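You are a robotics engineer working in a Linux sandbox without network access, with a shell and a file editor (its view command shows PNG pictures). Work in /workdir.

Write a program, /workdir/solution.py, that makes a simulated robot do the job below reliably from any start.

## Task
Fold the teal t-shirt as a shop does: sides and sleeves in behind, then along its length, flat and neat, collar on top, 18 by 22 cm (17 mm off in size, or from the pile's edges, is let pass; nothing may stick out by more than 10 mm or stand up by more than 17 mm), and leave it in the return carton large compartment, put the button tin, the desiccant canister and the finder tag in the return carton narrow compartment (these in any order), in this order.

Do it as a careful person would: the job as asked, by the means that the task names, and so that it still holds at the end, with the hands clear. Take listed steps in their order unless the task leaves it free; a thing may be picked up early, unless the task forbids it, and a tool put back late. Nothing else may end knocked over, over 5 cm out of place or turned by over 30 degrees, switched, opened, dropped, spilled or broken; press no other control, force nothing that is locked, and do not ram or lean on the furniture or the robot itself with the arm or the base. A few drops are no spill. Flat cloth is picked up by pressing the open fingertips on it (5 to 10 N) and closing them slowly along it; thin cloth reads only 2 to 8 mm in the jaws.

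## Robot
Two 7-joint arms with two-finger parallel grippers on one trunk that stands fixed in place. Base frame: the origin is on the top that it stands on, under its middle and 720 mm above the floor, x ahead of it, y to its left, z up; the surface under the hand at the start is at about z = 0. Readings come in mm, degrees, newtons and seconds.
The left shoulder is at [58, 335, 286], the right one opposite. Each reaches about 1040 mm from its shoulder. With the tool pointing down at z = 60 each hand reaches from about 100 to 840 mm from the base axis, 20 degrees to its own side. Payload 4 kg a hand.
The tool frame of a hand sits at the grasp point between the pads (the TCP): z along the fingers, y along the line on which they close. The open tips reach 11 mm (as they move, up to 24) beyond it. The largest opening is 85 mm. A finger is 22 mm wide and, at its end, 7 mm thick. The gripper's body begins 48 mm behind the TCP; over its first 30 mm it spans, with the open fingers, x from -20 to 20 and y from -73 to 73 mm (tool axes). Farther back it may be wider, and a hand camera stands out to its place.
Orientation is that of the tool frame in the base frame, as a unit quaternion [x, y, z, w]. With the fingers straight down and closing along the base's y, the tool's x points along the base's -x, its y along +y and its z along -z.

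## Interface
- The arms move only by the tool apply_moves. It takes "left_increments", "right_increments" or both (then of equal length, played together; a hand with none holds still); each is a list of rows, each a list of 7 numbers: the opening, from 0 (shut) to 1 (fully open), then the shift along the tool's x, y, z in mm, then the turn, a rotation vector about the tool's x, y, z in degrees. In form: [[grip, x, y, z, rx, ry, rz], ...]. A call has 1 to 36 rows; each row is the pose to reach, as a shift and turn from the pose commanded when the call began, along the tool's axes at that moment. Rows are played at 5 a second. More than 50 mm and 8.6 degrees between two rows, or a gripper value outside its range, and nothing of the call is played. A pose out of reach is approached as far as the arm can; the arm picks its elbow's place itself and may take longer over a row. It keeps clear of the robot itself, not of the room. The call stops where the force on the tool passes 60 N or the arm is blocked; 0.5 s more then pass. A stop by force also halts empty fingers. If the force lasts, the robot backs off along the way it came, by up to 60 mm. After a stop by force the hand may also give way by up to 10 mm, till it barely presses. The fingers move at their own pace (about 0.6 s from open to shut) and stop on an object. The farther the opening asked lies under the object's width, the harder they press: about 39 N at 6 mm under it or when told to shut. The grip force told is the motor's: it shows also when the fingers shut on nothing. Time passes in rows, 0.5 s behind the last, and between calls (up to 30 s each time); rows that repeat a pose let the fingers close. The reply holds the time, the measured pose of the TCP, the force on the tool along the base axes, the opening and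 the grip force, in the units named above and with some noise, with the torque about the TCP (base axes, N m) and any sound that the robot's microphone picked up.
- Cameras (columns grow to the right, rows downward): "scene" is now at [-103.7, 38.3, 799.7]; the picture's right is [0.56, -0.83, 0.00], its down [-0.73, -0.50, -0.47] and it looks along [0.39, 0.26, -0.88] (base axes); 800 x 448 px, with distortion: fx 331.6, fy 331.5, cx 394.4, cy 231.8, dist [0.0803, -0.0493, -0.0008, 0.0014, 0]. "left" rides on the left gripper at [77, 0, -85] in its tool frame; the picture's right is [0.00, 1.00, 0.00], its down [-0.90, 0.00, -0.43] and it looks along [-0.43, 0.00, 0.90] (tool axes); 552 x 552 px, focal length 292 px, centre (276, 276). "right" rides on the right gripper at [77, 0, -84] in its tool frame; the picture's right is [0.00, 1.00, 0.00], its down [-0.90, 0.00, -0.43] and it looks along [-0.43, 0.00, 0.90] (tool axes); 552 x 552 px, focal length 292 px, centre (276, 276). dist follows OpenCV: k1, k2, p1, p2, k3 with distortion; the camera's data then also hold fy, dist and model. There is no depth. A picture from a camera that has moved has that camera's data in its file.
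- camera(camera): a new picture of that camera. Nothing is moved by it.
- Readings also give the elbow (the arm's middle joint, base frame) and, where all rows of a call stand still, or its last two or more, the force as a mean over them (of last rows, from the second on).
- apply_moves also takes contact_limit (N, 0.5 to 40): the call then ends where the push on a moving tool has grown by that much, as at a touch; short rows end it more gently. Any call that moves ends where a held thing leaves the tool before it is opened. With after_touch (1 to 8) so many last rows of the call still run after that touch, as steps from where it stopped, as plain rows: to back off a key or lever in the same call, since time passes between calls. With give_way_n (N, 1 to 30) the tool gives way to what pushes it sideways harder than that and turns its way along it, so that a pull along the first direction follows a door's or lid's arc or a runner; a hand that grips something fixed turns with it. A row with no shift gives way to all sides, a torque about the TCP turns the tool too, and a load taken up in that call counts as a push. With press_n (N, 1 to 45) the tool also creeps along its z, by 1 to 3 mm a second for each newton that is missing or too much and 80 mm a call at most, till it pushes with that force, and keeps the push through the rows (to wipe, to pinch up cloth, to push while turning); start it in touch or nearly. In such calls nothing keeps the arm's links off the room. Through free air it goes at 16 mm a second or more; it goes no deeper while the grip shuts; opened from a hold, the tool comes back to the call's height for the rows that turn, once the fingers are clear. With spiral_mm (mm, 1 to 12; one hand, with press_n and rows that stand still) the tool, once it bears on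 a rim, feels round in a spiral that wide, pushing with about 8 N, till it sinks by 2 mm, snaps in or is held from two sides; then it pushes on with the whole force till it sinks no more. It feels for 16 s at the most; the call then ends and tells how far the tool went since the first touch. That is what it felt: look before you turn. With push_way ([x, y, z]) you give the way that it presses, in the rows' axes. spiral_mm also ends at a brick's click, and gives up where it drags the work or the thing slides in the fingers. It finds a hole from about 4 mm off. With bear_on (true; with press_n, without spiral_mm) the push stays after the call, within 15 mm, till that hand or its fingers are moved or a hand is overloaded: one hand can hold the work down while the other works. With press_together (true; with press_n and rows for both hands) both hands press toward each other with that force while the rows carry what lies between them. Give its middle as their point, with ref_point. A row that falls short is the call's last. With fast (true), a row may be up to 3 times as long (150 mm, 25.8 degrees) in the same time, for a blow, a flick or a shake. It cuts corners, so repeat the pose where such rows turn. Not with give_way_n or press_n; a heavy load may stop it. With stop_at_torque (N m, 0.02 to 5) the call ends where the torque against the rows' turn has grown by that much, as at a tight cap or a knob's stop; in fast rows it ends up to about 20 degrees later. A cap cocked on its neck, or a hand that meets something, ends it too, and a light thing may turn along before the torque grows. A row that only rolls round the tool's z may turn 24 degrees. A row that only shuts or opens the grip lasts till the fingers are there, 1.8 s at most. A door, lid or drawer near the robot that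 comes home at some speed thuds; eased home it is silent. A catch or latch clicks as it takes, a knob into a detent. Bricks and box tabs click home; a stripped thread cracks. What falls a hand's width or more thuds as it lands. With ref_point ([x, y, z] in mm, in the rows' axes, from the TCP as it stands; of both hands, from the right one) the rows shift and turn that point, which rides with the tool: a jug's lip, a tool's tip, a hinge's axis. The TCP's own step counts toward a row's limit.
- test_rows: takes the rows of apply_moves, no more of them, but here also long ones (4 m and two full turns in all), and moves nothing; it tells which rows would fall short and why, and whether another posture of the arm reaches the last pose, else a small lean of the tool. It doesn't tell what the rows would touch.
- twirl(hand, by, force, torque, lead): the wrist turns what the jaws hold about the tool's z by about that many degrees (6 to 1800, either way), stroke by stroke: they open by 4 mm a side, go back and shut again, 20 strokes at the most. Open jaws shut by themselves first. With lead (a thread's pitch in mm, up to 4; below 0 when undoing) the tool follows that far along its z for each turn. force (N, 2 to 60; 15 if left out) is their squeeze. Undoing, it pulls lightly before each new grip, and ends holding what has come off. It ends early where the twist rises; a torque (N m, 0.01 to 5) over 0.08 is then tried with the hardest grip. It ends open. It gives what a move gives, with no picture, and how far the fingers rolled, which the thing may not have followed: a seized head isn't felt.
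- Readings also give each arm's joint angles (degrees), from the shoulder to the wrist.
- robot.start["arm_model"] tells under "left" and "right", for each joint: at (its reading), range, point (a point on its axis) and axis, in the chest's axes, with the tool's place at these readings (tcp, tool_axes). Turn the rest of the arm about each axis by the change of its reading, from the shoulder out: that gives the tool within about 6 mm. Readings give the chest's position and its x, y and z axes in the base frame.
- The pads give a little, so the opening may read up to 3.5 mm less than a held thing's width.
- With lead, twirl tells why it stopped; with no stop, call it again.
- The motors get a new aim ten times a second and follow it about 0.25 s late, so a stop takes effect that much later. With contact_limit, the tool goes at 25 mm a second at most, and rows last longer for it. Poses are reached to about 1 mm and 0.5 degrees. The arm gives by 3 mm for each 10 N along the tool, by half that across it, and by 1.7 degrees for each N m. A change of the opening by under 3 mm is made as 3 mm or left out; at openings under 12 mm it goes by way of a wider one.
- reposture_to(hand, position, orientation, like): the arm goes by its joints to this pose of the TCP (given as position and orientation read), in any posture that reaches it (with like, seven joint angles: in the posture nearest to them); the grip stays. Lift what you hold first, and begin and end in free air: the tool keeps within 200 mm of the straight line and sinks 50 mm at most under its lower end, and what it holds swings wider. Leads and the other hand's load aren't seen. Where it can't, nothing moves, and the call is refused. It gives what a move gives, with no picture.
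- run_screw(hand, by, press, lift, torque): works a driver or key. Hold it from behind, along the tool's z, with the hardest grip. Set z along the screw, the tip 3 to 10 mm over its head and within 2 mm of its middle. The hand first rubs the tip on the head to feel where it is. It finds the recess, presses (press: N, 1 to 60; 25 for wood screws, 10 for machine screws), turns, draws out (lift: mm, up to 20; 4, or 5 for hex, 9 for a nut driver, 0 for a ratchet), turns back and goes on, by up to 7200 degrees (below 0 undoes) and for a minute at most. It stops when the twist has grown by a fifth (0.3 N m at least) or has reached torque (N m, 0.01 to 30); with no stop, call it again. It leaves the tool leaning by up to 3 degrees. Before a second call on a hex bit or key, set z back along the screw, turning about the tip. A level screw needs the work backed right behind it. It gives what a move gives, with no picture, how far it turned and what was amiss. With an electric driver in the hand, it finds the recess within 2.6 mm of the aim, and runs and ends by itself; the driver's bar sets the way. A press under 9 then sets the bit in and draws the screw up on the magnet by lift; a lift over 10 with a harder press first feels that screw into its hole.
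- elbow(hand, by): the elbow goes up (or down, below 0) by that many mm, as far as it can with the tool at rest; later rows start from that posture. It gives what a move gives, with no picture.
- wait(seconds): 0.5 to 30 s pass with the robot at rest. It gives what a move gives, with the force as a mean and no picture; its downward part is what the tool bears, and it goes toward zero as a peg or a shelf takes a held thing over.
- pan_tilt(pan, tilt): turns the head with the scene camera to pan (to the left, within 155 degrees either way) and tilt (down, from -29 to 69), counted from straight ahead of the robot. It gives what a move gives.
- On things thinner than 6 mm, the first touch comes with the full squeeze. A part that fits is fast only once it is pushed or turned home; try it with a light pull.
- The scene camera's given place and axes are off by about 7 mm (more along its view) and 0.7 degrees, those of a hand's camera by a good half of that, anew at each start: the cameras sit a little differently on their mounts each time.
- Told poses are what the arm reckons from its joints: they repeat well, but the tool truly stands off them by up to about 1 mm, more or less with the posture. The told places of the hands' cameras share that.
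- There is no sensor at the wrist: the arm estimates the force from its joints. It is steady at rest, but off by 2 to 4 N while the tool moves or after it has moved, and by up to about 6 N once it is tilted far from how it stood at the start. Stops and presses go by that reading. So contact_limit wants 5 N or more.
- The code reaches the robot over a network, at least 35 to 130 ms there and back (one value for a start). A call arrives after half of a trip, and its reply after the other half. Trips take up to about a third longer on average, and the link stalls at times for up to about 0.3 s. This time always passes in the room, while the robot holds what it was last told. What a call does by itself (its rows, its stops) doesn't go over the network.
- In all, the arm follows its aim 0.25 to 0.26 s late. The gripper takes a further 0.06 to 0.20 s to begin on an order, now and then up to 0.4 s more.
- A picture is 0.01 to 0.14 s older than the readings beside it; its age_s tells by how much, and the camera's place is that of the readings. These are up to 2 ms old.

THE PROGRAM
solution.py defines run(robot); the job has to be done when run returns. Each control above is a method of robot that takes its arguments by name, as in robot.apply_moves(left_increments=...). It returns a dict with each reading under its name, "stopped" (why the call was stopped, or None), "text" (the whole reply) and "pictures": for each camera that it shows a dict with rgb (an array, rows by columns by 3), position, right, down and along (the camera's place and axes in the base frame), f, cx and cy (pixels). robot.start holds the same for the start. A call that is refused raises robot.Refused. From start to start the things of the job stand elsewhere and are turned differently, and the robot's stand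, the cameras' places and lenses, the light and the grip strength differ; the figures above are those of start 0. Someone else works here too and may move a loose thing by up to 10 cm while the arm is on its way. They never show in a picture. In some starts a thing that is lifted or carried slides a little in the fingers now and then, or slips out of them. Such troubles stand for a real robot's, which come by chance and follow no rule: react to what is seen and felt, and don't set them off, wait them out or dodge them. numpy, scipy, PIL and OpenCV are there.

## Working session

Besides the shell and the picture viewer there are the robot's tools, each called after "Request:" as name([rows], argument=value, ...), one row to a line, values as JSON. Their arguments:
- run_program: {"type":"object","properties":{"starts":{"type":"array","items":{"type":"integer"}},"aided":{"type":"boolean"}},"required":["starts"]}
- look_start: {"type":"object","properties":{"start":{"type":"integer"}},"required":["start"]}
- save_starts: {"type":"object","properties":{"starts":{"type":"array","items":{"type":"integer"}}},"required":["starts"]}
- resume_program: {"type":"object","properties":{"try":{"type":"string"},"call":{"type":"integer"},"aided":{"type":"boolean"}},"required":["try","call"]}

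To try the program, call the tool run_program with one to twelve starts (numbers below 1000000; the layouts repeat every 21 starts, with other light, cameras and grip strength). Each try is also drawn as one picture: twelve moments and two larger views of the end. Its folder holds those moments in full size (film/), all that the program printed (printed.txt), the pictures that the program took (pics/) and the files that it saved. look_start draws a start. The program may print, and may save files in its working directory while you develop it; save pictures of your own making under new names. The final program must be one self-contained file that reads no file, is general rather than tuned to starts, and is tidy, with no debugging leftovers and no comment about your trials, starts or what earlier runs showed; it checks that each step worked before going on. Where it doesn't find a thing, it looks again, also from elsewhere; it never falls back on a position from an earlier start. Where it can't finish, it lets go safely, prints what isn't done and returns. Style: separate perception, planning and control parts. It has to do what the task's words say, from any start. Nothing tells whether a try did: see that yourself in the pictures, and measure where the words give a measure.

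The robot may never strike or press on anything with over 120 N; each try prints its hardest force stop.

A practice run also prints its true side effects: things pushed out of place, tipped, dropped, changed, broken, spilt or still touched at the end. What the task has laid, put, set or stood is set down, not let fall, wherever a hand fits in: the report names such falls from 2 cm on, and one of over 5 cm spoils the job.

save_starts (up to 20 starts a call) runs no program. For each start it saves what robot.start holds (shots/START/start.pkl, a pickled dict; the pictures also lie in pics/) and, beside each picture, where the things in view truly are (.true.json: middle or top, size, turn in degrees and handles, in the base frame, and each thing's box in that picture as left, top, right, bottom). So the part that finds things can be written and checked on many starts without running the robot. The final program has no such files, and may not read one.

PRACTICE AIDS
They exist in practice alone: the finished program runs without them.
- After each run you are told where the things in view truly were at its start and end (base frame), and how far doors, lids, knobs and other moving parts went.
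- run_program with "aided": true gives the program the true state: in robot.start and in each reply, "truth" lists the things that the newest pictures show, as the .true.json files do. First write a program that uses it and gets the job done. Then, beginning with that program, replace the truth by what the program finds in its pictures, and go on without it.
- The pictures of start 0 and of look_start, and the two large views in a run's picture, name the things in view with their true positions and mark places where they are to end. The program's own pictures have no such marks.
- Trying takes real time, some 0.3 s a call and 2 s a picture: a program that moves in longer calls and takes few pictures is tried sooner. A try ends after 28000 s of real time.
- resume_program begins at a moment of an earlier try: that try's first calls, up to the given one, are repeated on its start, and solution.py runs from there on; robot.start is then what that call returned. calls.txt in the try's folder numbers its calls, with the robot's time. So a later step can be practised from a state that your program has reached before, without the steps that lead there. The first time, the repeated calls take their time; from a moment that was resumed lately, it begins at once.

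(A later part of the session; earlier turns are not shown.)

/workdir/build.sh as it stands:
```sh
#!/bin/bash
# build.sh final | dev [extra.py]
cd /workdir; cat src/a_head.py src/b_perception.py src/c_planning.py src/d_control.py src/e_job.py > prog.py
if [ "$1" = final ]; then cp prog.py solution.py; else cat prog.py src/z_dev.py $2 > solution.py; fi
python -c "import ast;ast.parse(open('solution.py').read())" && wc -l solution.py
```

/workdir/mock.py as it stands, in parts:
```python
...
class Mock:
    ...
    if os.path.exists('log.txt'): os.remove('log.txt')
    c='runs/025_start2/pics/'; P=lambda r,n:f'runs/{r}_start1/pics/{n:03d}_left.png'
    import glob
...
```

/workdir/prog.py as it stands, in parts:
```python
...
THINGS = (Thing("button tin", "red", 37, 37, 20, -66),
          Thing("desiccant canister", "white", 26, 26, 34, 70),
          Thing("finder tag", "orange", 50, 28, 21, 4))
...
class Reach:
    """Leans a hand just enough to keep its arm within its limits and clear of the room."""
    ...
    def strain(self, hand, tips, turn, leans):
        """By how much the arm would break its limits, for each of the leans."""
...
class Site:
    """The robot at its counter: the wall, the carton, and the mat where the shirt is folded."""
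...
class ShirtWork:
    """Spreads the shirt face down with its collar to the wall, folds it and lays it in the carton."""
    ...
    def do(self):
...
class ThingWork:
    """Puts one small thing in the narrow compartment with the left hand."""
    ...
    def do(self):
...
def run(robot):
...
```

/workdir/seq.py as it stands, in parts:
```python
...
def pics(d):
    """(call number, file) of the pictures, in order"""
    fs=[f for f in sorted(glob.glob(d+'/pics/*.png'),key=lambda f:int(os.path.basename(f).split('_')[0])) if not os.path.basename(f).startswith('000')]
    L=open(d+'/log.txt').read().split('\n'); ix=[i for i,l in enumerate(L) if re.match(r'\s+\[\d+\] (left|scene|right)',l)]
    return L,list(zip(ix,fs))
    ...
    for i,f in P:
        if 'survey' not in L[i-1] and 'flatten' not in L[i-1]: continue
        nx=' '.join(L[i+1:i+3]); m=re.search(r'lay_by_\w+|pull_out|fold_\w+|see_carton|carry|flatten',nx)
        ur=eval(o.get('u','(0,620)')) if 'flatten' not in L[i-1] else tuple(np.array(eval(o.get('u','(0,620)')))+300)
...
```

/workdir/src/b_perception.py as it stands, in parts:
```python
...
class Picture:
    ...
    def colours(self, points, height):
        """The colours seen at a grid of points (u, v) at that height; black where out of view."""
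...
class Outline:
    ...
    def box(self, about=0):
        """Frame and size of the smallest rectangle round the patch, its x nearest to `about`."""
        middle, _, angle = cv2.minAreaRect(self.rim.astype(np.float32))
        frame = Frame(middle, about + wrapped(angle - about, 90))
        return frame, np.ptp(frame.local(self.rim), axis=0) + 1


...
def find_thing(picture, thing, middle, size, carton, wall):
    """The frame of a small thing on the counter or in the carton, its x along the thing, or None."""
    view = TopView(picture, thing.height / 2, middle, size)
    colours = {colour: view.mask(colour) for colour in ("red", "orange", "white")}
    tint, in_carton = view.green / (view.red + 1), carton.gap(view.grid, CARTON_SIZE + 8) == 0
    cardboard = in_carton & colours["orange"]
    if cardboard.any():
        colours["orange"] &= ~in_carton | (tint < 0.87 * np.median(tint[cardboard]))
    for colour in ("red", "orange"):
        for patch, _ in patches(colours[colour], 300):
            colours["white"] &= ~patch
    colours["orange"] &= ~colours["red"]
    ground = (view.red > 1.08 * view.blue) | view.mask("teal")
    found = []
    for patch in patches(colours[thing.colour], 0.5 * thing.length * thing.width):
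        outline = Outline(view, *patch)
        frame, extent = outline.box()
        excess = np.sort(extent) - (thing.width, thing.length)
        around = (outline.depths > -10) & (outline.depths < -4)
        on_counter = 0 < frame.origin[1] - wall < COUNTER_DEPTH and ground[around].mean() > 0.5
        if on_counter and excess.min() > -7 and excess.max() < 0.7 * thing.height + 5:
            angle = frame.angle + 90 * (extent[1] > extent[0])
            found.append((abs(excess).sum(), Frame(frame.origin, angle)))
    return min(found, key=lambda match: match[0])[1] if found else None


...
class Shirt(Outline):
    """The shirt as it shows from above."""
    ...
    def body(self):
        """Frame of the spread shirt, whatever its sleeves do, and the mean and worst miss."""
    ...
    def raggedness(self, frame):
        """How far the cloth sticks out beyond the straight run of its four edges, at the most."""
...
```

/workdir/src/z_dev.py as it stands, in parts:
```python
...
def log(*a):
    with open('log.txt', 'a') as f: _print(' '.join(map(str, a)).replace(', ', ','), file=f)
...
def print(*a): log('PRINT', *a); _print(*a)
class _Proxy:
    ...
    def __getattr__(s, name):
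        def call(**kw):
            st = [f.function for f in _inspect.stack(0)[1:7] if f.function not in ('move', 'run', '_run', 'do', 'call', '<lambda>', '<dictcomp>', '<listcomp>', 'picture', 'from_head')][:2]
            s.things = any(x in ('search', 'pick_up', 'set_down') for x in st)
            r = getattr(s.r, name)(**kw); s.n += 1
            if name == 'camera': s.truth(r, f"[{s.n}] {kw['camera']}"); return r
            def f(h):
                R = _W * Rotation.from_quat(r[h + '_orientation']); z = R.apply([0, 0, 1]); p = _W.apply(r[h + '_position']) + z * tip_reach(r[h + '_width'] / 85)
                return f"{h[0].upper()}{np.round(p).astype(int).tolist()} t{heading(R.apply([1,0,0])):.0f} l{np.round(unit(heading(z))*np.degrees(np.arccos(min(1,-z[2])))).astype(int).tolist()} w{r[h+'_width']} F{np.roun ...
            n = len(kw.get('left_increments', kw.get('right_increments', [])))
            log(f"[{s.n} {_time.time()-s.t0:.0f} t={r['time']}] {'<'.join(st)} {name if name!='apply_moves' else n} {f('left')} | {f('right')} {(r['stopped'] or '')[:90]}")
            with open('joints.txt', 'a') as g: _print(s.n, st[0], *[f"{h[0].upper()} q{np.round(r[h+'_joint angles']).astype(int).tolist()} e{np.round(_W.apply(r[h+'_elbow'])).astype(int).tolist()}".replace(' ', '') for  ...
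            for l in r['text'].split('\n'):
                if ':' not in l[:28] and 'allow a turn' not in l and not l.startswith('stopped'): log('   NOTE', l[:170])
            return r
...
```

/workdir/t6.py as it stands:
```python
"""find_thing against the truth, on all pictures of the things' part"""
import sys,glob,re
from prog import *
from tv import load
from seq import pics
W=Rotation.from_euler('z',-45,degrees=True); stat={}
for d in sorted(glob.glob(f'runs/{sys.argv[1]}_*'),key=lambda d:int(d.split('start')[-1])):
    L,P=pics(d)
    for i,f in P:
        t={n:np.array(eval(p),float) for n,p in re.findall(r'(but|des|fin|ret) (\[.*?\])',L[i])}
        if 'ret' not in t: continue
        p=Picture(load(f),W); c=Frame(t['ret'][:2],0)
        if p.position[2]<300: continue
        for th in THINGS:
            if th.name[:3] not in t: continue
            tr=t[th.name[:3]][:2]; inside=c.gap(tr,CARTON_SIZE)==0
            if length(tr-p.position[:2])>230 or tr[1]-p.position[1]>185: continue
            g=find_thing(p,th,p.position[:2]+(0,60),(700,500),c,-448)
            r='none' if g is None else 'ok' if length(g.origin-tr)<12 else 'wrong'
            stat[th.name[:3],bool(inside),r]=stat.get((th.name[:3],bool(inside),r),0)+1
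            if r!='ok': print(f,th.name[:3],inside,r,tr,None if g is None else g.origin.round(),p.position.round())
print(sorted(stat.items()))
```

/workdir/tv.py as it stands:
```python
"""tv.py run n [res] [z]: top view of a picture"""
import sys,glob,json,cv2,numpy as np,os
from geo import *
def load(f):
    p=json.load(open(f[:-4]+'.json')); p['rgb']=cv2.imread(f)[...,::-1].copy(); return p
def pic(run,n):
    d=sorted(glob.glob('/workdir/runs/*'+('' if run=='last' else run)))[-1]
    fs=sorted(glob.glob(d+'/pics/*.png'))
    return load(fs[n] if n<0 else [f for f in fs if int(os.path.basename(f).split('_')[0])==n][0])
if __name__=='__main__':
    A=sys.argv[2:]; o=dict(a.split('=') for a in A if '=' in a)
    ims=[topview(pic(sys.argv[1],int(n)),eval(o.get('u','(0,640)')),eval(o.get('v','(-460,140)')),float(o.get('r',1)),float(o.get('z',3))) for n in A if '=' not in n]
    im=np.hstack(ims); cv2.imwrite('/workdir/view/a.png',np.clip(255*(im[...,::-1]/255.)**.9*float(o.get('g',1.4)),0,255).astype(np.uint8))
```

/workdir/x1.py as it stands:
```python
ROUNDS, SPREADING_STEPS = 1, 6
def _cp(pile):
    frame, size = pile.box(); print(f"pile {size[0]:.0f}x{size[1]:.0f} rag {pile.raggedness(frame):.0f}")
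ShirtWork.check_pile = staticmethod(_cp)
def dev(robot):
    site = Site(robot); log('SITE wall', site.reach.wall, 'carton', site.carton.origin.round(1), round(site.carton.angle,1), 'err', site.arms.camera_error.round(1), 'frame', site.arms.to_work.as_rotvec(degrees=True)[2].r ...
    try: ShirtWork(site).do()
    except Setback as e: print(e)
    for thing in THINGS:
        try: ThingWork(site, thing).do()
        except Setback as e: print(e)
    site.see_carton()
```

View /workdir/view/a.png

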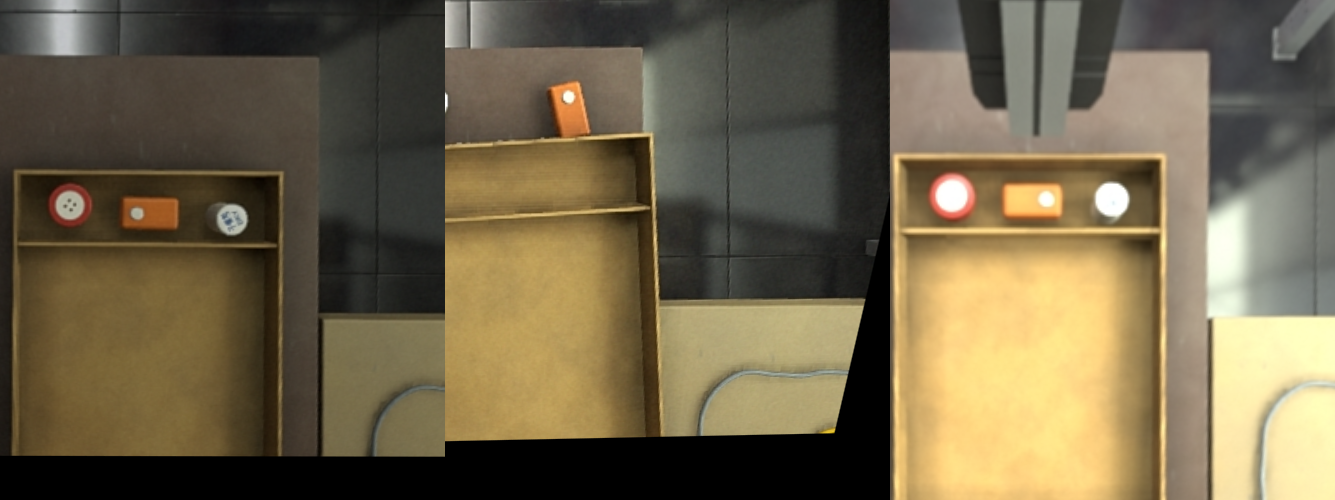

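```bash
cd /workdir && python - <<'E'
p='src/b_perception.py'; s=open(p).read()
s=s.replace('''    colours["orange"] &= ~colours["red"]
''','''    colours["orange"] &= ~colours["red"] & (view.red > 1.85 * view.blue)
''')
open(p,'w').write(s)
m=open('mock.py').read()
m=m[:m.index("    c='runs/025")]+'''    c='runs/026_start1/pics/'; P=lambda r,n:f'runs/{r}_start1/pics/{n:03d}_left.png'
    import glob
    from seq import pics
    A=[f for i,f in pics('runs/026_start1')[1] if 'left' in f]
    m=Mock(1,A[:7]+[P('024',106),P('012',109),P('013',121),P('013',130),A[1]]+sorted(glob.glob('runs/018_start1/pics/*left.png'))[-2:]+A[10:]+[A[-1]]*30)
    orig=S.Reach.settled
    def st(self,hand,w,slack=0,level=False):
        p=orig(self,hand,w,slack,level); e=self.strain(hand,p[:3],p[3],p[None,4:6])[0]
        if e>max(slack,2): S.log('   STRAIN',hand,np.round(p),round(e))
        return p
    S.Reach.settled=st
    S.ThingWork.check_hold=lambda *a:None
    t=time.time(); S.run(m); print(time.time()-t)
'''
open('mock.py','w').write(m)
E
./build.sh dev x1.py; python t6.py 026 | tail -1; python mock.py; sed -E 's/ F\[[^]]*\]//g; s/\[([0-9]+) [0-9]+ t=/[\1 /' log.txt | grep -v "^     " | sed -n '8,75p' | cut -c1-150
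```

```text
1112 solution.py
[(('but', False, 'ok'), 14), (('but', True, 'ok'), 98), (('des', False, 'ok'), 71), (('des', True, 'ok'), 25), (('des', True, 'wrong'), 10), (('fin', False, 'none'), 1), (('fin', False, 'ok'), 99), (('fin', True, 'ok'), 6)]
pile 190x224 rag 6
pile 189x213 rag 8
4.168835878372192
SITE wall -444.0 carton [682.5 -17.7] 0.0 err [ 0. -3.] frame -45.0
[9 12.6] look<survey 2 L[305,-101,458] t-90 l[0,-10] w2.0 | R[60,-326,200] t30 l[0,0] w85.0 
   NOTE 
[11 15.7] pull_out<spread 12 L[635,122,360] t-0 l[0,0] w2.0 | R[60,-326,200] t30 l[0,0] w85.0 
   NOTE 
[12 18.0] approach<pinch 8 L[635,122,360] t-0 l[0,0] w2.0 | R[153,-57,120] t17 l[0,0] w51.0 
   NOTE 
[13 19.7] pinch<pinch 5 L[635,122,360] t-0 l[0,0] w2.0 | R[153,-57,0] t17 l[0,0] w51.0 
   NOTE 
[14 21.2] pinch<pinch 4 L[635,122,360] t-0 l[0,0] w2.0 | R[153,-57,0] t17 l[0,0] w2.0 
   NOTE 
[15 26.5] draw<pull_out 23 L[635,122,360] t-0 l[0,0] w2.0 | R[500,-48,560] t-63 l[42,15] w2.0 
   NOTE 
[16 30.8] draw<pull_out 18 L[575,62,380] t-90 l[0,0] w2.0 | R[80,-308,66] t-60 l[0,0] w2.0 
   NOTE 
[17 32.5] pull_out<spread 5 L[410,-51,358] t-90 l[0,-10] w2.0 | R[80,-308,66] t-60 l[0,0] w2.0 
   NOTE 
[19 34.6] approach<pinch 7 L[442,-130,120] t-69 l[0,0] w37.4 | R[80,-308,66] t-60 l[0,0] w2.0 
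   NOTE 
[20 36.3] pinch<pinch 5 L[442,-130,0] t-69 l[0,0] w37.4 | R[80,-308,66] t-60 l[0,0] w2.0 
   NOTE 
[21 37.8] pinch<pinch 4 L[424,-137,0] t-69 l[0,0] w2.0 | R[80,-308,66] t-60 l[0,0] w2.0 
   NOTE 
[22 41.3] draw<pull_out 14 L[537,-359,350] t-69 l[0,-15] w2.0 | R[125,-344,350] t-60 l[0,-6] w2.0 
   NOTE 
[23 44.6] draw<pull_out 13 L[457,-13,11] t-69 l[0,0] w2.0 | R[65,-140,20] t-60 l[0,0] w2.0 
   NOTE 
[24 46.3] release<pull_out 5 L[457,-13,106] t-69 l[0,0] w34.0 | R[65,-140,115] t-60 l[0,0] w34.0 
   NOTE 
[25 49.4] look<survey 12 L[305,-101,458] t-90 l[0,-10] w2.0 | R[60,-326,200] t30 l[0,0] w34.0 
   NOTE 
[27 52.3] approach<pinch 11 L[529,-38,120] t-111 l[0,0] w37.4 | R[456,-361,121] t59 l[-3,-3] w37.4 
   NOTE 
[28 54.0] pinch<pinch 5 L[529,-38,0] t-111 l[0,0] w37.4 | R[456,-361,1] t59 l[-3,-3] w37.4 
   NOTE 
[29 55.5] pinch<pinch 4 L[511,-31,0] t-111 l[0,0] w2.0 | R[440,-351,1] t59 l[-3,-3] w2.0 
   NOTE 
[30 59.8] draw<lay_by_side 18 L[425,-1,451] t-90 l[0,0] w2.0 | R[425,-323,535] t90 l[30,0] w2.0 
   NOTE 
   STRAIN right [  35. -323.  535.   90.   12.    0.    0.] 9
[32 67.7] draw<lay_by_side 36 L[435,-1,18] t-90 l[-9,1] w2.0 | R[505,-323,35] t90 l[2,0] w2.0 
   NOTE 
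[33 68.6] draw<lay_by_side 1 L[443,-1,12] t-90 l[-10,0] w2.0 | R[527,-323,12] t90 l[3,0] w2.0 
   NOTE 
[34 70.5] release<lay_by_side 6 L[443,-1,107] t-90 l[-10,0] w34.0 | R[527,-323,107] t90 l[6,0] w34.0 
   NOTE 
[35 73.2] look<survey 10 L[305,-101,458] t-90 l[0,-10] w2.0 | R[60,-326,200] t30 l[0,0] w34.0 
   NOTE 
[37 77.1] approach<pinch 16 L[438,30,122] t-89 l[0,12] w37.4 | R[157,24,120] t-89 l[0,0] w37.4 
   NOTE 
[38 78.8] pinch<pinch 5 L[438,30,2] t-89 l[0,12] w37.4 | R[157,24,0] t-89 l[0,0] w37.4 
   NOTE 
[39 80.3] pinch<pinch 4 L[419,30,2] t-89 l[0,12] w2.0 | R[176,24,0] t-89 l[0,0] w2.0 
   NOTE 
[40 82.6] draw<draw_hem 8 L[451,36,7] t-90 l[-6,3] w2.0 | R[159,36,7] t-90 l[0,0] w2.0 
   NOTE 
[41 84.3] release<draw_hem 5 L[451,36,102] t-90 l[-6,3] w29.749999999999996 | R[159,36,102] t-90 l[0,0] w29.749999999999996 
   NOTE 
[42 88.0] look<survey 15 L[305,-101,458] t-90 l[0,-10] w2.0 | R[60,-326,200] t30 l[0,0] w29.749999999999996 
   NOTE 
[44 91.3] approach<pinch 13 L[460,33,122] t-92 l[0,9] w37.4 | R[543,-271,120] t88 l[9,0] w37.4 
   NOTE 
[45 93.0] pinch<pinch 5 L[460,33,2] t-92 l[0,9] w37.4 | R[543,-271,0] t88 l[6,0] w37.4 
   NOTE 
[46 94.5] pinch<pinch 4 L[441,34,2] t-92 l[0,9] w2.0 | R[524,-271,0] t88 l[6,0] w2.0 
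   NOTE 
[47 98.8] draw<fold_side 18 L[343,37,10] t-87 l[30,18] w2.0 | R[243,-262,10] t88 l[6,0] w2.0 
   NOTE 
```

```bash
cd /workdir && cat > x1.py <<'E'
ROUNDS, SPREADING_STEPS = 2, 7
def _cp(pile):
    frame, size = pile.box(); print(f"pile {size[0]:.0f}x{size[1]:.0f} rag {pile.raggedness(frame):.0f}")
ShirtWork.check_pile = staticmethod(_cp)
_is = Shirt.is_spread
def _sp(s):
    f, m, w = s.body(); log('SPREAD', round(m,1), round(w), _is(s)); return m < 6
Shirt.is_spread = _sp
def dev(robot):
    global ROUNDS
    site = Site(robot); log('SITE wall', site.reach.wall, 'carton', site.carton.origin.round(1), round(site.carton.angle,1), 'err', site.arms.camera_error.round(1), 'frame', site.arms.to_work.as_rotvec(degrees=True)[2].round(1))
    ROUNDS = 1
    try: ShirtWork(site).do()
    except Setback as e: print(e)
    ROUNDS = 3
    for thing in THINGS:
        try: ThingWork(site, thing).do()
        except Setback as e: print(e)
E
./build.sh dev x1.py
```

```text
1118 solution.py
```

Request:
run_program(starts=[0,2,5,6,7,8,9,10,11,12,13,16], aided=true)

```text
start 0: the program ran to its end; ended at 305 s after 147 calls; force stops 0; side effects: none; picture: runs/027_start0/film.png
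truly, at the start (base frame, mm): return carton large compartment top [518.0, 451.0, 4.0], turned -135.0 degrees; teal t-shirt middle [139.0, 152.0, 26.0], its own corners (two of the hem, then the upper outer ends) [[131.0, 135.0, 1.0], [192.0, 163.0, 1.0], [230.0, 181.0, 5.0], [59.0, 95.0, 1.0]], the middle of its top edge [254.0, 140.0, 1.0], 24% lying open; button tin middle [223.0, 417.0, 10.0], turned -147.0 degrees; return carton narrow compartment top [402.0, 566.0, 4.0], turned -135.0 degrees; desiccant canister middle [329.0, 627.0, 17.0], turned -123.0 degrees; finder tag middle [372.0, 667.0, 11.0], turned 142.0 degrees; return carton middle [496.0, 472.0, 18.0], turned -135.0 degrees
truly, at the end (base frame, mm): return carton large compartment top [518.0, 451.0, 4.0], turned -135.0 degrees; teal t-shirt middle [406.0, 44.0, 13.0], its own corners (two of the hem, then the upper outer ends) [[402.0, -75.0, 33.0], [524.0, 8.0, 17.0], [400.0, -7.0, 17.0], [420.0, 40.0, 17.0]], the middle of its top edge [484.0, -41.0, 5.0], 30% lying open; button tin middle [357.0, 518.0, 14.0], turned 138.0 degrees; return carton narrow compartment top [402.0, 566.0, 4.0], turned -135.0 degrees; desiccant canister middle [455.0, 611.0, 21.0], turned -171.0 degrees; finder tag middle [408.0, 565.0, 15.0], turned 135.0 degrees; return carton middle [496.0, 472.0, 18.0], turned -135.0 degrees
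pile 215x235 rag 16
t-shirt: stopped in row 4 (right hand): the held thing left the tool; the commanded pose is now the measured one
the t-shirt did not come out right

start 2: the program ran to its end; ended at 297 s after 146 calls; force stops 0; side effects: none; picture: runs/027_start2/film.png
truly, at the start (base frame, mm): return carton large compartment top [518.0, 451.0, 4.0], turned -135.0 degrees; teal t-shirt middle [181.0, 120.0, 26.0], its own corners (two of the hem, then the upper outer ends) [[183.0, 102.0, 1.0], [221.0, 157.0, 1.0], [245.0, 191.0, 5.0], [141.0, 30.0, 1.0]], the middle of its top edge [286.0, 168.0, 1.0], 24% lying open; button tin middle [271.0, 558.0, 10.0], turned -47.0 degrees; return carton narrow compartment top [402.0, 567.0, 4.0], turned -135.0 degrees; desiccant canister middle [386.0, 659.0, 17.0], turned 51.0 degrees; finder tag middle [413.0, 710.0, 11.0], turned -126.0 degrees
truly, at the end (base frame, mm): return carton large compartment top [518.0, 451.0, 4.0], turned -135.0 degrees; teal t-shirt middle [339.0, 100.0, 4.0], its own corners (two of the hem, then the upper outer ends) [[92.0, 182.0, 2.0], [296.0, 348.0, 2.0], [583.0, 189.0, 12.0], [238.0, -132.0, 2.0]], the middle of its top edge [470.0, -37.0, 2.0], 94% lying open; button tin middle [359.0, 510.0, 14.0], turned -89.0 degrees; return carton narrow compartment top [402.0, 567.0, 4.0], turned -135.0 degrees; desiccant canister middle [455.0, 605.0, 21.0], turned 7.0 degrees; finder tag middle [397.0, 570.0, 15.0], turned -44.0 degrees; return carton middle [496.0, 473.0, 18.0], turned -135.0 degrees
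t-shirt: stopped in row 8 (right hand): the held thing left the tool; the commanded pose is now the measured one
t-shirt: the t-shirt would not lie flat
the t-shirt did not come out right
button tin: it is not in the fingers

start 5: the program ran to its end; ended at 367 s after 186 calls; force stops 0; side effects: none; picture: runs/027_start5/film.png
truly, at the start (base frame, mm): return carton large compartment top [518.0, 451.0, 4.0], turned -135.0 degrees; teal t-shirt middle [221.0, 153.0, 26.0], its own corners (two of the hem, then the upper outer ends) [[213.0, 136.0, 1.0], [273.0, 164.0, 1.0], [311.0, 183.0, 5.0], [141.0, 94.0, 1.0]], the middle of its top edge [336.0, 142.0, 1.0], 24% lying open; button tin middle [236.0, 480.0, 10.0], turned -165.0 degrees; return carton narrow compartment top [402.0, 567.0, 4.0], turned -135.0 degrees; desiccant canister middle [254.0, 564.0, 17.0], turned -132.0 degrees; finder tag middle [394.0, 708.0, 11.0], turned 61.0 degrees
truly, at the end (base frame, mm): return carton large compartment top [518.0, 451.0, 4.0], turned -135.0 degrees; teal t-shirt middle [525.0, 449.0, 16.0], its own corners (two of the hem, then the upper outer ends) [[414.0, 459.0, 6.0], [544.0, 559.0, 6.0], [466.0, 460.0, 18.0], [512.0, 488.0, 10.0]], the middle of its top edge [449.0, 543.0, 10.0], 31% lying open; button tin middle [236.0, 480.0, 10.0], turned -165.0 degrees; return carton narrow compartment top [402.0, 567.0, 4.0], turned -135.0 degrees; desiccant canister middle [454.0, 619.0, 21.0], turned -178.0 degrees; finder tag middle [412.0, 567.0, 15.0], turned 134.0 degrees; return carton middle [496.0, 473.0, 18.0], turned -135.0 degrees
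pile 196x219 rag 11
pile 202x231 rag 10
the return carton is not in view

start 6: the program ran to its end; ended at 309 s after 143 calls; force stops 0; side effects: none; picture: runs/027_start6/film.png
truly, at the start (base frame, mm): return carton large compartment top [518.0, 451.0, 4.0], turned -135.0 degrees; teal t-shirt middle [221.0, 209.0, 26.0], its own corners (two of the hem, then the upper outer ends) [[223.0, 191.0, 1.0], [261.0, 246.0, 1.0], [284.0, 281.0, 5.0], [181.0, 118.0, 1.0]], the middle of its top edge [325.0, 258.0, 1.0], 24% lying open; button tin middle [284.0, 584.0, 10.0], turned 64.0 degrees; return carton narrow compartment top [402.0, 567.0, 4.0], turned -135.0 degrees; desiccant canister middle [368.0, 623.0, 17.0], turned -152.0 degrees; finder tag middle [400.0, 688.0, 11.0], turned -67.0 degrees
truly, at the end (base frame, mm): return carton large compartment top [518.0, 451.0, 4.0], turned -135.0 degrees; teal t-shirt middle [346.0, 82.0, 7.0], its own corners (two of the hem, then the upper outer ends) [[124.0, 147.0, 2.0], [317.0, 319.0, 3.0], [610.0, 132.0, 3.0], [240.0, -118.0, 1.0]], the middle of its top edge [440.0, -54.0, 2.0], 83% lying open; button tin middle [357.0, 520.0, 14.0], turned 19.0 degrees; return carton narrow compartment top [402.0, 567.0, 4.0], turned -135.0 degrees; desiccant canister middle [456.0, 610.0, 21.0], turned -150.0 degrees; finder tag middle [406.0, 569.0, 15.0], turned -43.0 degrees; return carton middle [496.0, 473.0, 18.0], turned -135.0 degrees
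t-shirt: the t-shirt would not lie flat
the t-shirt did not come out right

start 7: the program ran to its end; ended at 307 s after 138 calls; force stops 0; side effects: none; picture: runs/027_start7/film.png
truly, at the start (base frame, mm): return carton large compartment top [447.0, 380.0, 4.0], turned -135.0 degrees; teal t-shirt middle [144.0, 123.0, 26.0], its own corners (two of the hem, then the upper outer ends) [[142.0, 104.0, 1.0], [189.0, 151.0, 1.0], [219.0, 181.0, 5.0], [89.0, 40.0, 1.0]], the middle of its top edge [255.0, 151.0, 1.0], 24% lying open; button tin middle [169.0, 479.0, 10.0], turned 78.0 degrees; return carton narrow compartment top [331.0, 496.0, 4.0], turned -135.0 degrees; desiccant canister middle [248.0, 532.0, 17.0], turned 8.0 degrees; finder tag middle [339.0, 614.0, 11.0], turned 57.0 degrees; return carton middle [426.0, 402.0, 18.0], turned -135.0 degrees
truly, at the end (base frame, mm): return carton large compartment top [447.0, 380.0, 4.0], turned -135.0 degrees; teal t-shirt middle [287.0, 51.0, 12.0], its own corners (two of the hem, then the upper outer ends) [[363.0, 42.0, 2.0], [293.0, 281.0, 2.0], [511.0, 40.0, 2.0], [114.0, -110.0, 5.0]], the middle of its top edge [292.0, -98.0, 2.0], 57% lying open; button tin middle [284.0, 447.0, 14.0], turned 165.0 degrees; return carton narrow compartment top [331.0, 496.0, 4.0], turned -135.0 degrees; desiccant canister middle [385.0, 539.0, 21.0], turned -37.0 degrees; finder tag middle [332.0, 497.0, 15.0], turned 136.0 degrees; return carton middle [426.0, 402.0, 18.0], turned -135.0 degrees
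truly, parts that move: power unit switch turns from -14 (shut) to 14 (open) degrees: -14 at the start, -14 to -14 on the way, -14 at the end
t-shirt: the fingers would come too near to the carton
t-shirt: the t-shirt would not lie flat
the t-shirt did not come out right

start 8: the program ran to its end; ended at 291 s after 143 calls; force stops 0; side effects: none; picture: runs/027_start8/film.png
truly, at the start (base frame, mm): return carton large compartment top [518.0, 451.0, 4.0], turned -135.0 degrees; teal t-shirt middle [162.0, 138.0, 26.0], its own corners (two of the hem, then the upper outer ends) [[164.0, 120.0, 1.0], [201.0, 176.0, 1.0], [223.0, 211.0, 5.0], [125.0, 46.0, 1.0]], the middle of its top edge [265.0, 189.0, 1.0], 24% lying open; button tin middle [199.0, 445.0, 10.0], turned 42.0 degrees; return carton narrow compartment top [402.0, 566.0, 4.0], turned -135.0 degrees; desiccant canister middle [356.0, 660.0, 17.0], turned 83.0 degrees; finder tag middle [406.0, 685.0, 11.0], turned 41.0 degrees; return carton middle [496.0, 472.0, 18.0], turned -135.0 degrees
truly, at the end (base frame, mm): return carton large compartment top [518.0, 451.0, 4.0], turned -135.0 degrees; teal t-shirt middle [338.0, 90.0, 5.0], its own corners (two of the hem, then the upper outer ends) [[96.0, 161.0, 2.0], [284.0, 352.0, 2.0], [586.0, 177.0, 10.0], [287.0, -131.0, 1.0]], the middle of its top edge [455.0, -48.0, 10.0], 89% lying open; button tin middle [350.0, 519.0, 14.0], turned -18.0 degrees; return carton narrow compartment top [402.0, 566.0, 4.0], turned -135.0 degrees; desiccant canister middle [451.0, 613.0, 21.0], turned 39.0 degrees; finder tag middle [403.0, 568.0, 15.0], turned -45.0 degrees; return carton middle [496.0, 472.0, 18.0],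 turned -135.0 degrees
truly, parts that move: power unit switch turns from -14 (shut) to 14 (open) degrees: -14 at the start, -14 to -14 on the way, -14 at the end
t-shirt: the t-shirt would not lie flat
the t-shirt did not come out right
desiccant canister: it is not in the fingers

start 9: the program ran to its end; ended at 317 s after 144 calls; force stops 0; side effects: none; picture: runs/027_start9/film.png
truly, at the start (base frame, mm): return carton large compartment top [518.0, 451.0, 4.0], turned -135.0 degrees; teal t-shirt middle [218.0, 227.0, 26.0], its own corners (two of the hem, then the upper outer ends) [[219.0, 209.0, 1.0], [261.0, 260.0, 1.0], [287.0, 293.0, 5.0], [171.0, 140.0, 1.0]], the middle of its top edge [327.0, 267.0, 1.0], 24% lying open; button tin middle [224.0, 490.0, 10.0], turned -41.0 degrees; return carton narrow compartment top [402.0, 567.0, 4.0], turned -135.0 degrees; desiccant canister middle [291.0, 594.0, 17.0], turned 165.0 degrees; finder tag middle [399.0, 714.0, 11.0], turned -52.0 degrees
truly, at the end (base frame, mm): return carton large compartment top [518.0, 451.0, 4.0], turned -135.0 degrees; teal t-shirt middle [316.0, 86.0, 12.0], its own corners (two of the hem, then the upper outer ends) [[417.0, 239.0, 4.0], [451.0, 237.0, 5.0], [438.0, -32.0, 8.0], [150.0, 99.0, 1.0]], the middle of its top edge [220.0, -23.0, 4.0], 56% lying open; button tin middle [359.0, 520.0, 14.0], turned -87.0 degrees; return carton narrow compartment top [402.0, 567.0, 4.0], turned -135.0 degrees; desiccant canister middle [457.0, 615.0, 21.0], turned 119.0 degrees; finder tag middle [410.0, 570.0, 15.0], turned -45.0 degrees; return carton middle [496.0, 473.0, 18.0], turned -135.0 degrees
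truly, parts that move: power unit switch turns from -14 (shut) to 14 (open) degrees: -14 at the start, -14 to -14 on the way, -14 at the end
t-shirt: the t-shirt would not lie flat
the t-shirt did not come out right

start 10: the program ran to its end; ended at 191 s after 98 calls; force stops 0; side effects: none; picture: runs/027_start10/film.png
truly, at the start (base frame, mm): return carton large compartment top [518.0, 451.0, 4.0], turned -135.0 degrees; teal t-shirt middle [199.0, 129.0, 26.0], its own corners (two of the hem, then the upper outer ends) [[202.0, 110.0, 1.0], [235.0, 168.0, 1.0], [256.0, 205.0, 5.0], [167.0, 35.0, 1.0]], the middle of its top edge [299.0, 185.0, 1.0], 24% lying open; button tin middle [246.0, 443.0, 10.0], turned -29.0 degrees; return carton narrow compartment top [402.0, 566.0, 4.0], turned -135.0 degrees; desiccant canister middle [252.0, 525.0, 17.0], turned -61.0 degrees; finder tag middle [419.0, 700.0, 11.0], turned -47.0 degrees
truly, at the end (base frame, mm): return carton large compartment top [518.0, 451.0, 4.0], turned -135.0 degrees; teal t-shirt middle [331.0, 98.0, 5.0], its own corners (two of the hem, then the upper outer ends) [[102.0, 179.0, 2.0], [263.0, 344.0, 2.0], [575.0, 197.0, 10.0], [235.0, -132.0, 6.0]], the middle of its top edge [465.0, -34.0, 2.0], 92% lying open; button tin middle [352.0, 519.0, 14.0], turned 60.0 degrees; return carton narrow compartment top [402.0, 566.0, 4.0], turned -135.0 degrees; desiccant canister middle [455.0, 612.0, 21.0], turned -107.0 degrees; finder tag middle [407.0, 566.0, 15.0], turned -46.0 degrees; return carton middle [496.0, 472.0, 18.0], turned -135.0 degrees
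t-shirt: stopped in row 15 (right hand): the arm was blocked (upper arm on something outside); the commanded pose is now the measured one
the t-shirt did not come out right

start 11: the program ran to its end; ended at 271 s after 128 calls; force stops 0; side effects: none; picture: runs/027_start11/film.png
truly, at the start (base frame, mm): return carton large compartment top [518.0, 451.0, 4.0], turned -135.0 degrees; teal t-shirt middle [176.0, 159.0, 26.0], its own corners (two of the hem, then the upper outer ends) [[180.0, 140.0, 1.0], [211.0, 199.0, 1.0], [231.0, 237.0, 5.0], [147.0, 64.0, 1.0]], the middle of its top edge [274.0, 218.0, 1.0], 24% lying open; button tin middle [214.0, 514.0, 10.0], turned -49.0 degrees; return carton narrow compartment top [402.0, 567.0, 4.0], turned -135.0 degrees; desiccant canister middle [289.0, 559.0, 17.0], turned -44.0 degrees; finder tag middle [426.0, 701.0, 11.0], turned 155.0 degrees
truly, at the end (base frame, mm): return carton large compartment top [518.0, 451.0, 4.0], turned -135.0 degrees; teal t-shirt middle [522.0, 450.0, 16.0], its own corners (two of the hem, then the upper outer ends) [[387.0, 429.0, 6.0], [543.0, 575.0, 5.0], [462.0, 462.0, 16.0], [529.0, 478.0, 10.0]], the middle of its top edge [437.0, 528.0, 8.0], 31% lying open; button tin middle [357.0, 520.0, 14.0], turned -139.0 degrees; return carton narrow compartment top [402.0, 567.0, 4.0], turned -135.0 degrees; desiccant canister middle [455.0, 611.0, 21.0], turned -89.0 degrees; finder tag middle [405.0, 567.0, 15.0], turned 135.0 degrees; return carton middle [496.0, 473.0, 18.0], turned -135.0 degrees
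truly, parts that move: power unit switch turns from -14 (shut) to 14 (open) degrees: -14 at the start, -14 to -14 on the way, -14 at the end
pile 209x215 rag 7
pile 215x229 rag 8

start 12: the program ran to its end; ended at 224 s after 109 calls; force stops 0; side effects: none; picture: runs/027_start12/film.png
truly, at the start (base frame, mm): return carton large compartment top [518.0, 451.0, 4.0], turned -135.0 degrees; teal t-shirt middle [218.0, 131.0, 26.0], its own corners (two of the hem, then the upper outer ends) [[211.0, 113.0, 1.0], [269.0, 147.0, 1.0], [305.0, 169.0, 5.0], [144.0, 65.0, 1.0]], the middle of its top edge [333.0, 130.0, 1.0], 24% lying open; button tin middle [265.0, 534.0, 10.0], turned -174.0 degrees; return carton narrow compartment top [402.0, 567.0, 4.0], turned -135.0 degrees; desiccant canister middle [328.0, 627.0, 17.0], turned 35.0 degrees; finder tag middle [402.0, 676.0, 11.0], turned -170.0 degrees
truly, at the end (base frame, mm): return carton large compartment top [518.0, 451.0, 4.0], turned -135.0 degrees; teal t-shirt middle [334.0, 100.0, 8.0], its own corners (two of the hem, then the upper outer ends) [[111.0, 179.0, 18.0], [207.0, 289.0, 14.0], [379.0, -7.0, 13.0], [422.0, 52.0, 23.0]], the middle of its top edge [475.0, -31.0, 2.0], 54% lying open; button tin middle [357.0, 516.0, 14.0], turned 142.0 degrees; return carton narrow compartment top [402.0, 567.0, 4.0], turned -135.0 degrees; desiccant canister middle [452.0, 613.0, 21.0], turned -10.0 degrees; finder tag middle [406.0, 567.0, 15.0], turned 136.0 degrees; return carton middle [496.0, 473.0, 18.0], turned -135.0 degrees
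t-shirt: a side fold is 18 mm off its line
the t-shirt did not come out right

start 13: the program ran to its end; ended at 354 s after 156 calls; force stops 0; side effects: none; picture: runs/027_start13/film.png
truly, at the start (base frame, mm): return carton large compartment top [518.0, 451.0, 4.0], turned -135.0 degrees; teal t-shirt middle [201.0, 180.0, 26.0], its own corners (two of the hem, then the upper outer ends) [[205.0, 162.0, 1.0], [237.0, 220.0, 1.0], [258.0, 257.0, 5.0], [170.0, 86.0, 1.0]], the middle of its top edge [301.0, 238.0, 1.0], 24% lying open; button tin middle [208.0, 470.0, 10.0], turned -178.0 degrees; return carton narrow compartment top [402.0, 566.0, 4.0], turned -135.0 degrees; desiccant canister middle [297.0, 578.0, 17.0], turned -133.0 degrees; finder tag middle [383.0, 692.0, 11.0], turned -44.0 degrees
truly, at the end (base frame, mm): return carton large compartment top [518.0, 451.0, 4.0], turned -135.0 degrees; teal t-shirt middle [522.0, 446.0, 16.0], its own corners (two of the hem, then the upper outer ends) [[404.0, 463.0, 10.0], [526.0, 563.0, 6.0], [459.0, 438.0, 23.0], [520.0, 481.0, 12.0]], the middle of its top edge [443.0, 524.0, 9.0], 30% lying open; button tin middle [357.0, 518.0, 14.0], turned -89.0 degrees; return carton narrow compartment top [402.0, 566.0, 4.0], turned -135.0 degrees; desiccant canister middle [456.0, 611.0, 21.0], turned -180.0 degrees; finder tag middle [408.0, 567.0, 15.0], turned -44.0 degrees; return carton middle [496.0, 472.0, 18.0], turned -135.0 degrees
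truly, parts that move: power unit switch turns from -14 (shut) to 14 (open) degrees: -14 at the start, -14 to -14 on the way, -14 at the end
pile 208x222 rag 7
pile 217x232 rag 8

start 16: the program ran to its end; ended at 249 s after 124 calls; force stops 0; side effects: none; picture: runs/027_start16/film.png
truly, at the start (base frame, mm): return carton large compartment top [518.0, 451.0, 4.0], turned -135.0 degrees; teal t-shirt middle [204.0, 151.0, 26.0], its own corners (two of the hem, then the upper outer ends) [[206.0, 133.0, 1.0], [244.0, 188.0, 1.0], [267.0, 223.0, 5.0], [164.0, 60.0, 1.0]], the middle of its top edge [309.0, 200.0, 1.0], 24% lying open; button tin middle [187.0, 457.0, 10.0], turned -161.0 degrees; return carton narrow compartment top [402.0, 567.0, 4.0], turned -135.0 degrees; desiccant canister middle [262.0, 491.0, 17.0], turned 120.0 degrees; finder tag middle [400.0, 694.0, 11.0], turned -29.0 degrees
truly, at the end (base frame, mm): return carton large compartment top [518.0, 451.0, 4.0], turned -135.0 degrees; teal t-shirt middle [522.0, 442.0, 16.0], its own corners (two of the hem, then the upper outer ends) [[417.0, 421.0, 7.0], [519.0, 547.0, 11.0], [459.0, 466.0, 15.0], [510.0, 476.0, 10.0]], the middle of its top edge [435.0, 528.0, 6.0], 32% lying open; button tin middle [187.0, 457.0, 10.0], turned -161.0 degrees; return carton narrow compartment top [402.0, 566.0, 4.0], turned -135.0 degrees; desiccant canister middle [262.0, 491.0, 17.0], turned 120.0 degrees; finder tag middle [407.0, 571.0, 15.0], turned -44.0 degrees; return carton middle [496.0, 472.0, 18.0], turned -135.0 degrees
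pile 217x230 rag 13
pile 214x246 rag 6
the return carton is not in view
the return carton is not in view
the return carton is not in view
```

```bash
cd /workdir && sed -i "s/lay_by_\\\\w+|pull_out/lay_by_\\\\w+|draw_hem|pull_out/" seq.py && python - <<'E'
s=open('seq.py').read()
s=s.replace("if 'survey' not in L[i-1] and 'flatten' not in L[i-1]: continue","pv=' '.join(l for l in L[max(i-4,0):i] if l.startswith('['))\n        pv=pv[pv.rfind('look<'):]\n        if 'survey' not in pv and 'flatten' not in pv: continue")
s=s.replace("'flatten' not in L[i-1]","'flatten' not in pv").replace("nx=' '.join(L[i+1:i+3])","nx=' '.join(L[i+1:i+6])")
open('seq.py','w').write(s)
s=open('src/z_dev.py').read()
s=s.replace("'picture', 'from_head')","'picture', 'from_head', 'approach')").replace("[1:7]","[1:9]").replace("][:2]\n","]\n            st = [x for i, x in enumerate(st) if x not in st[:i]][:2]\n").replace("'set_down')","'put_in')")
open('src/z_dev.py','w').write(s)
E
python seq.py 027 only=0,2,5,6,7,8 r=3 n=9
```

```text
(no output)
```

View /workdir/view/a.png

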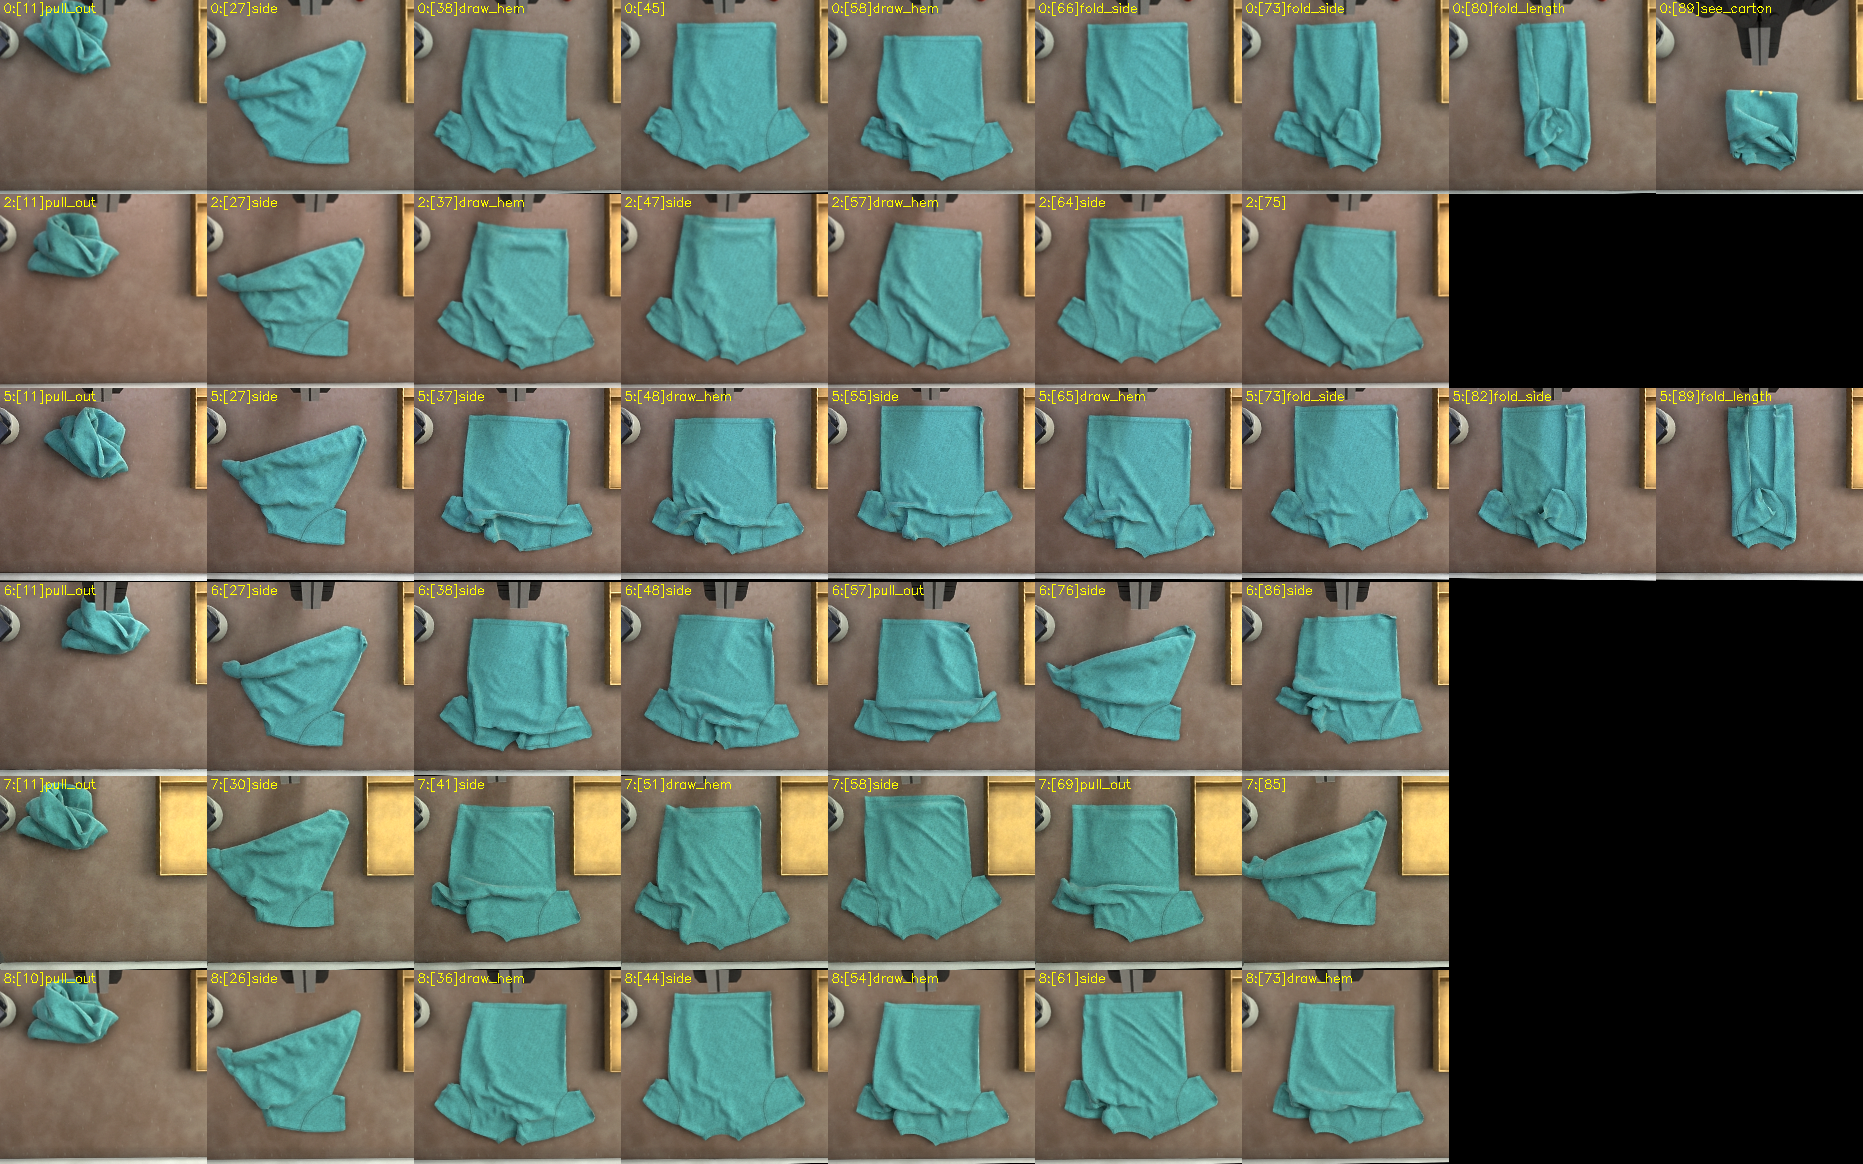

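```bash
cd /workdir && python seq.py 027 only=9,10,11,12,13,16 r=3.3 a=1 n=12; grep -h "SPREAD" runs/027_*/log.txt | tr '\n' ';'
```

```text
SPREAD 6.5 20 False;SPREAD 5.9 18 False;SPREAD 5.2 21 False;SPREAD 5.8 18 False;SPREAD 5.7 16 False;SPREAD 5.5 22 False;SPREAD 7.7 30 False;SPREAD 7.1 24 False;SPREAD 6.3 25 False;SPREAD 3.9 16 False;SPREAD 6.2 28 False;SPREAD 6.4 20 False;SPREAD 6.9 35 False;
```

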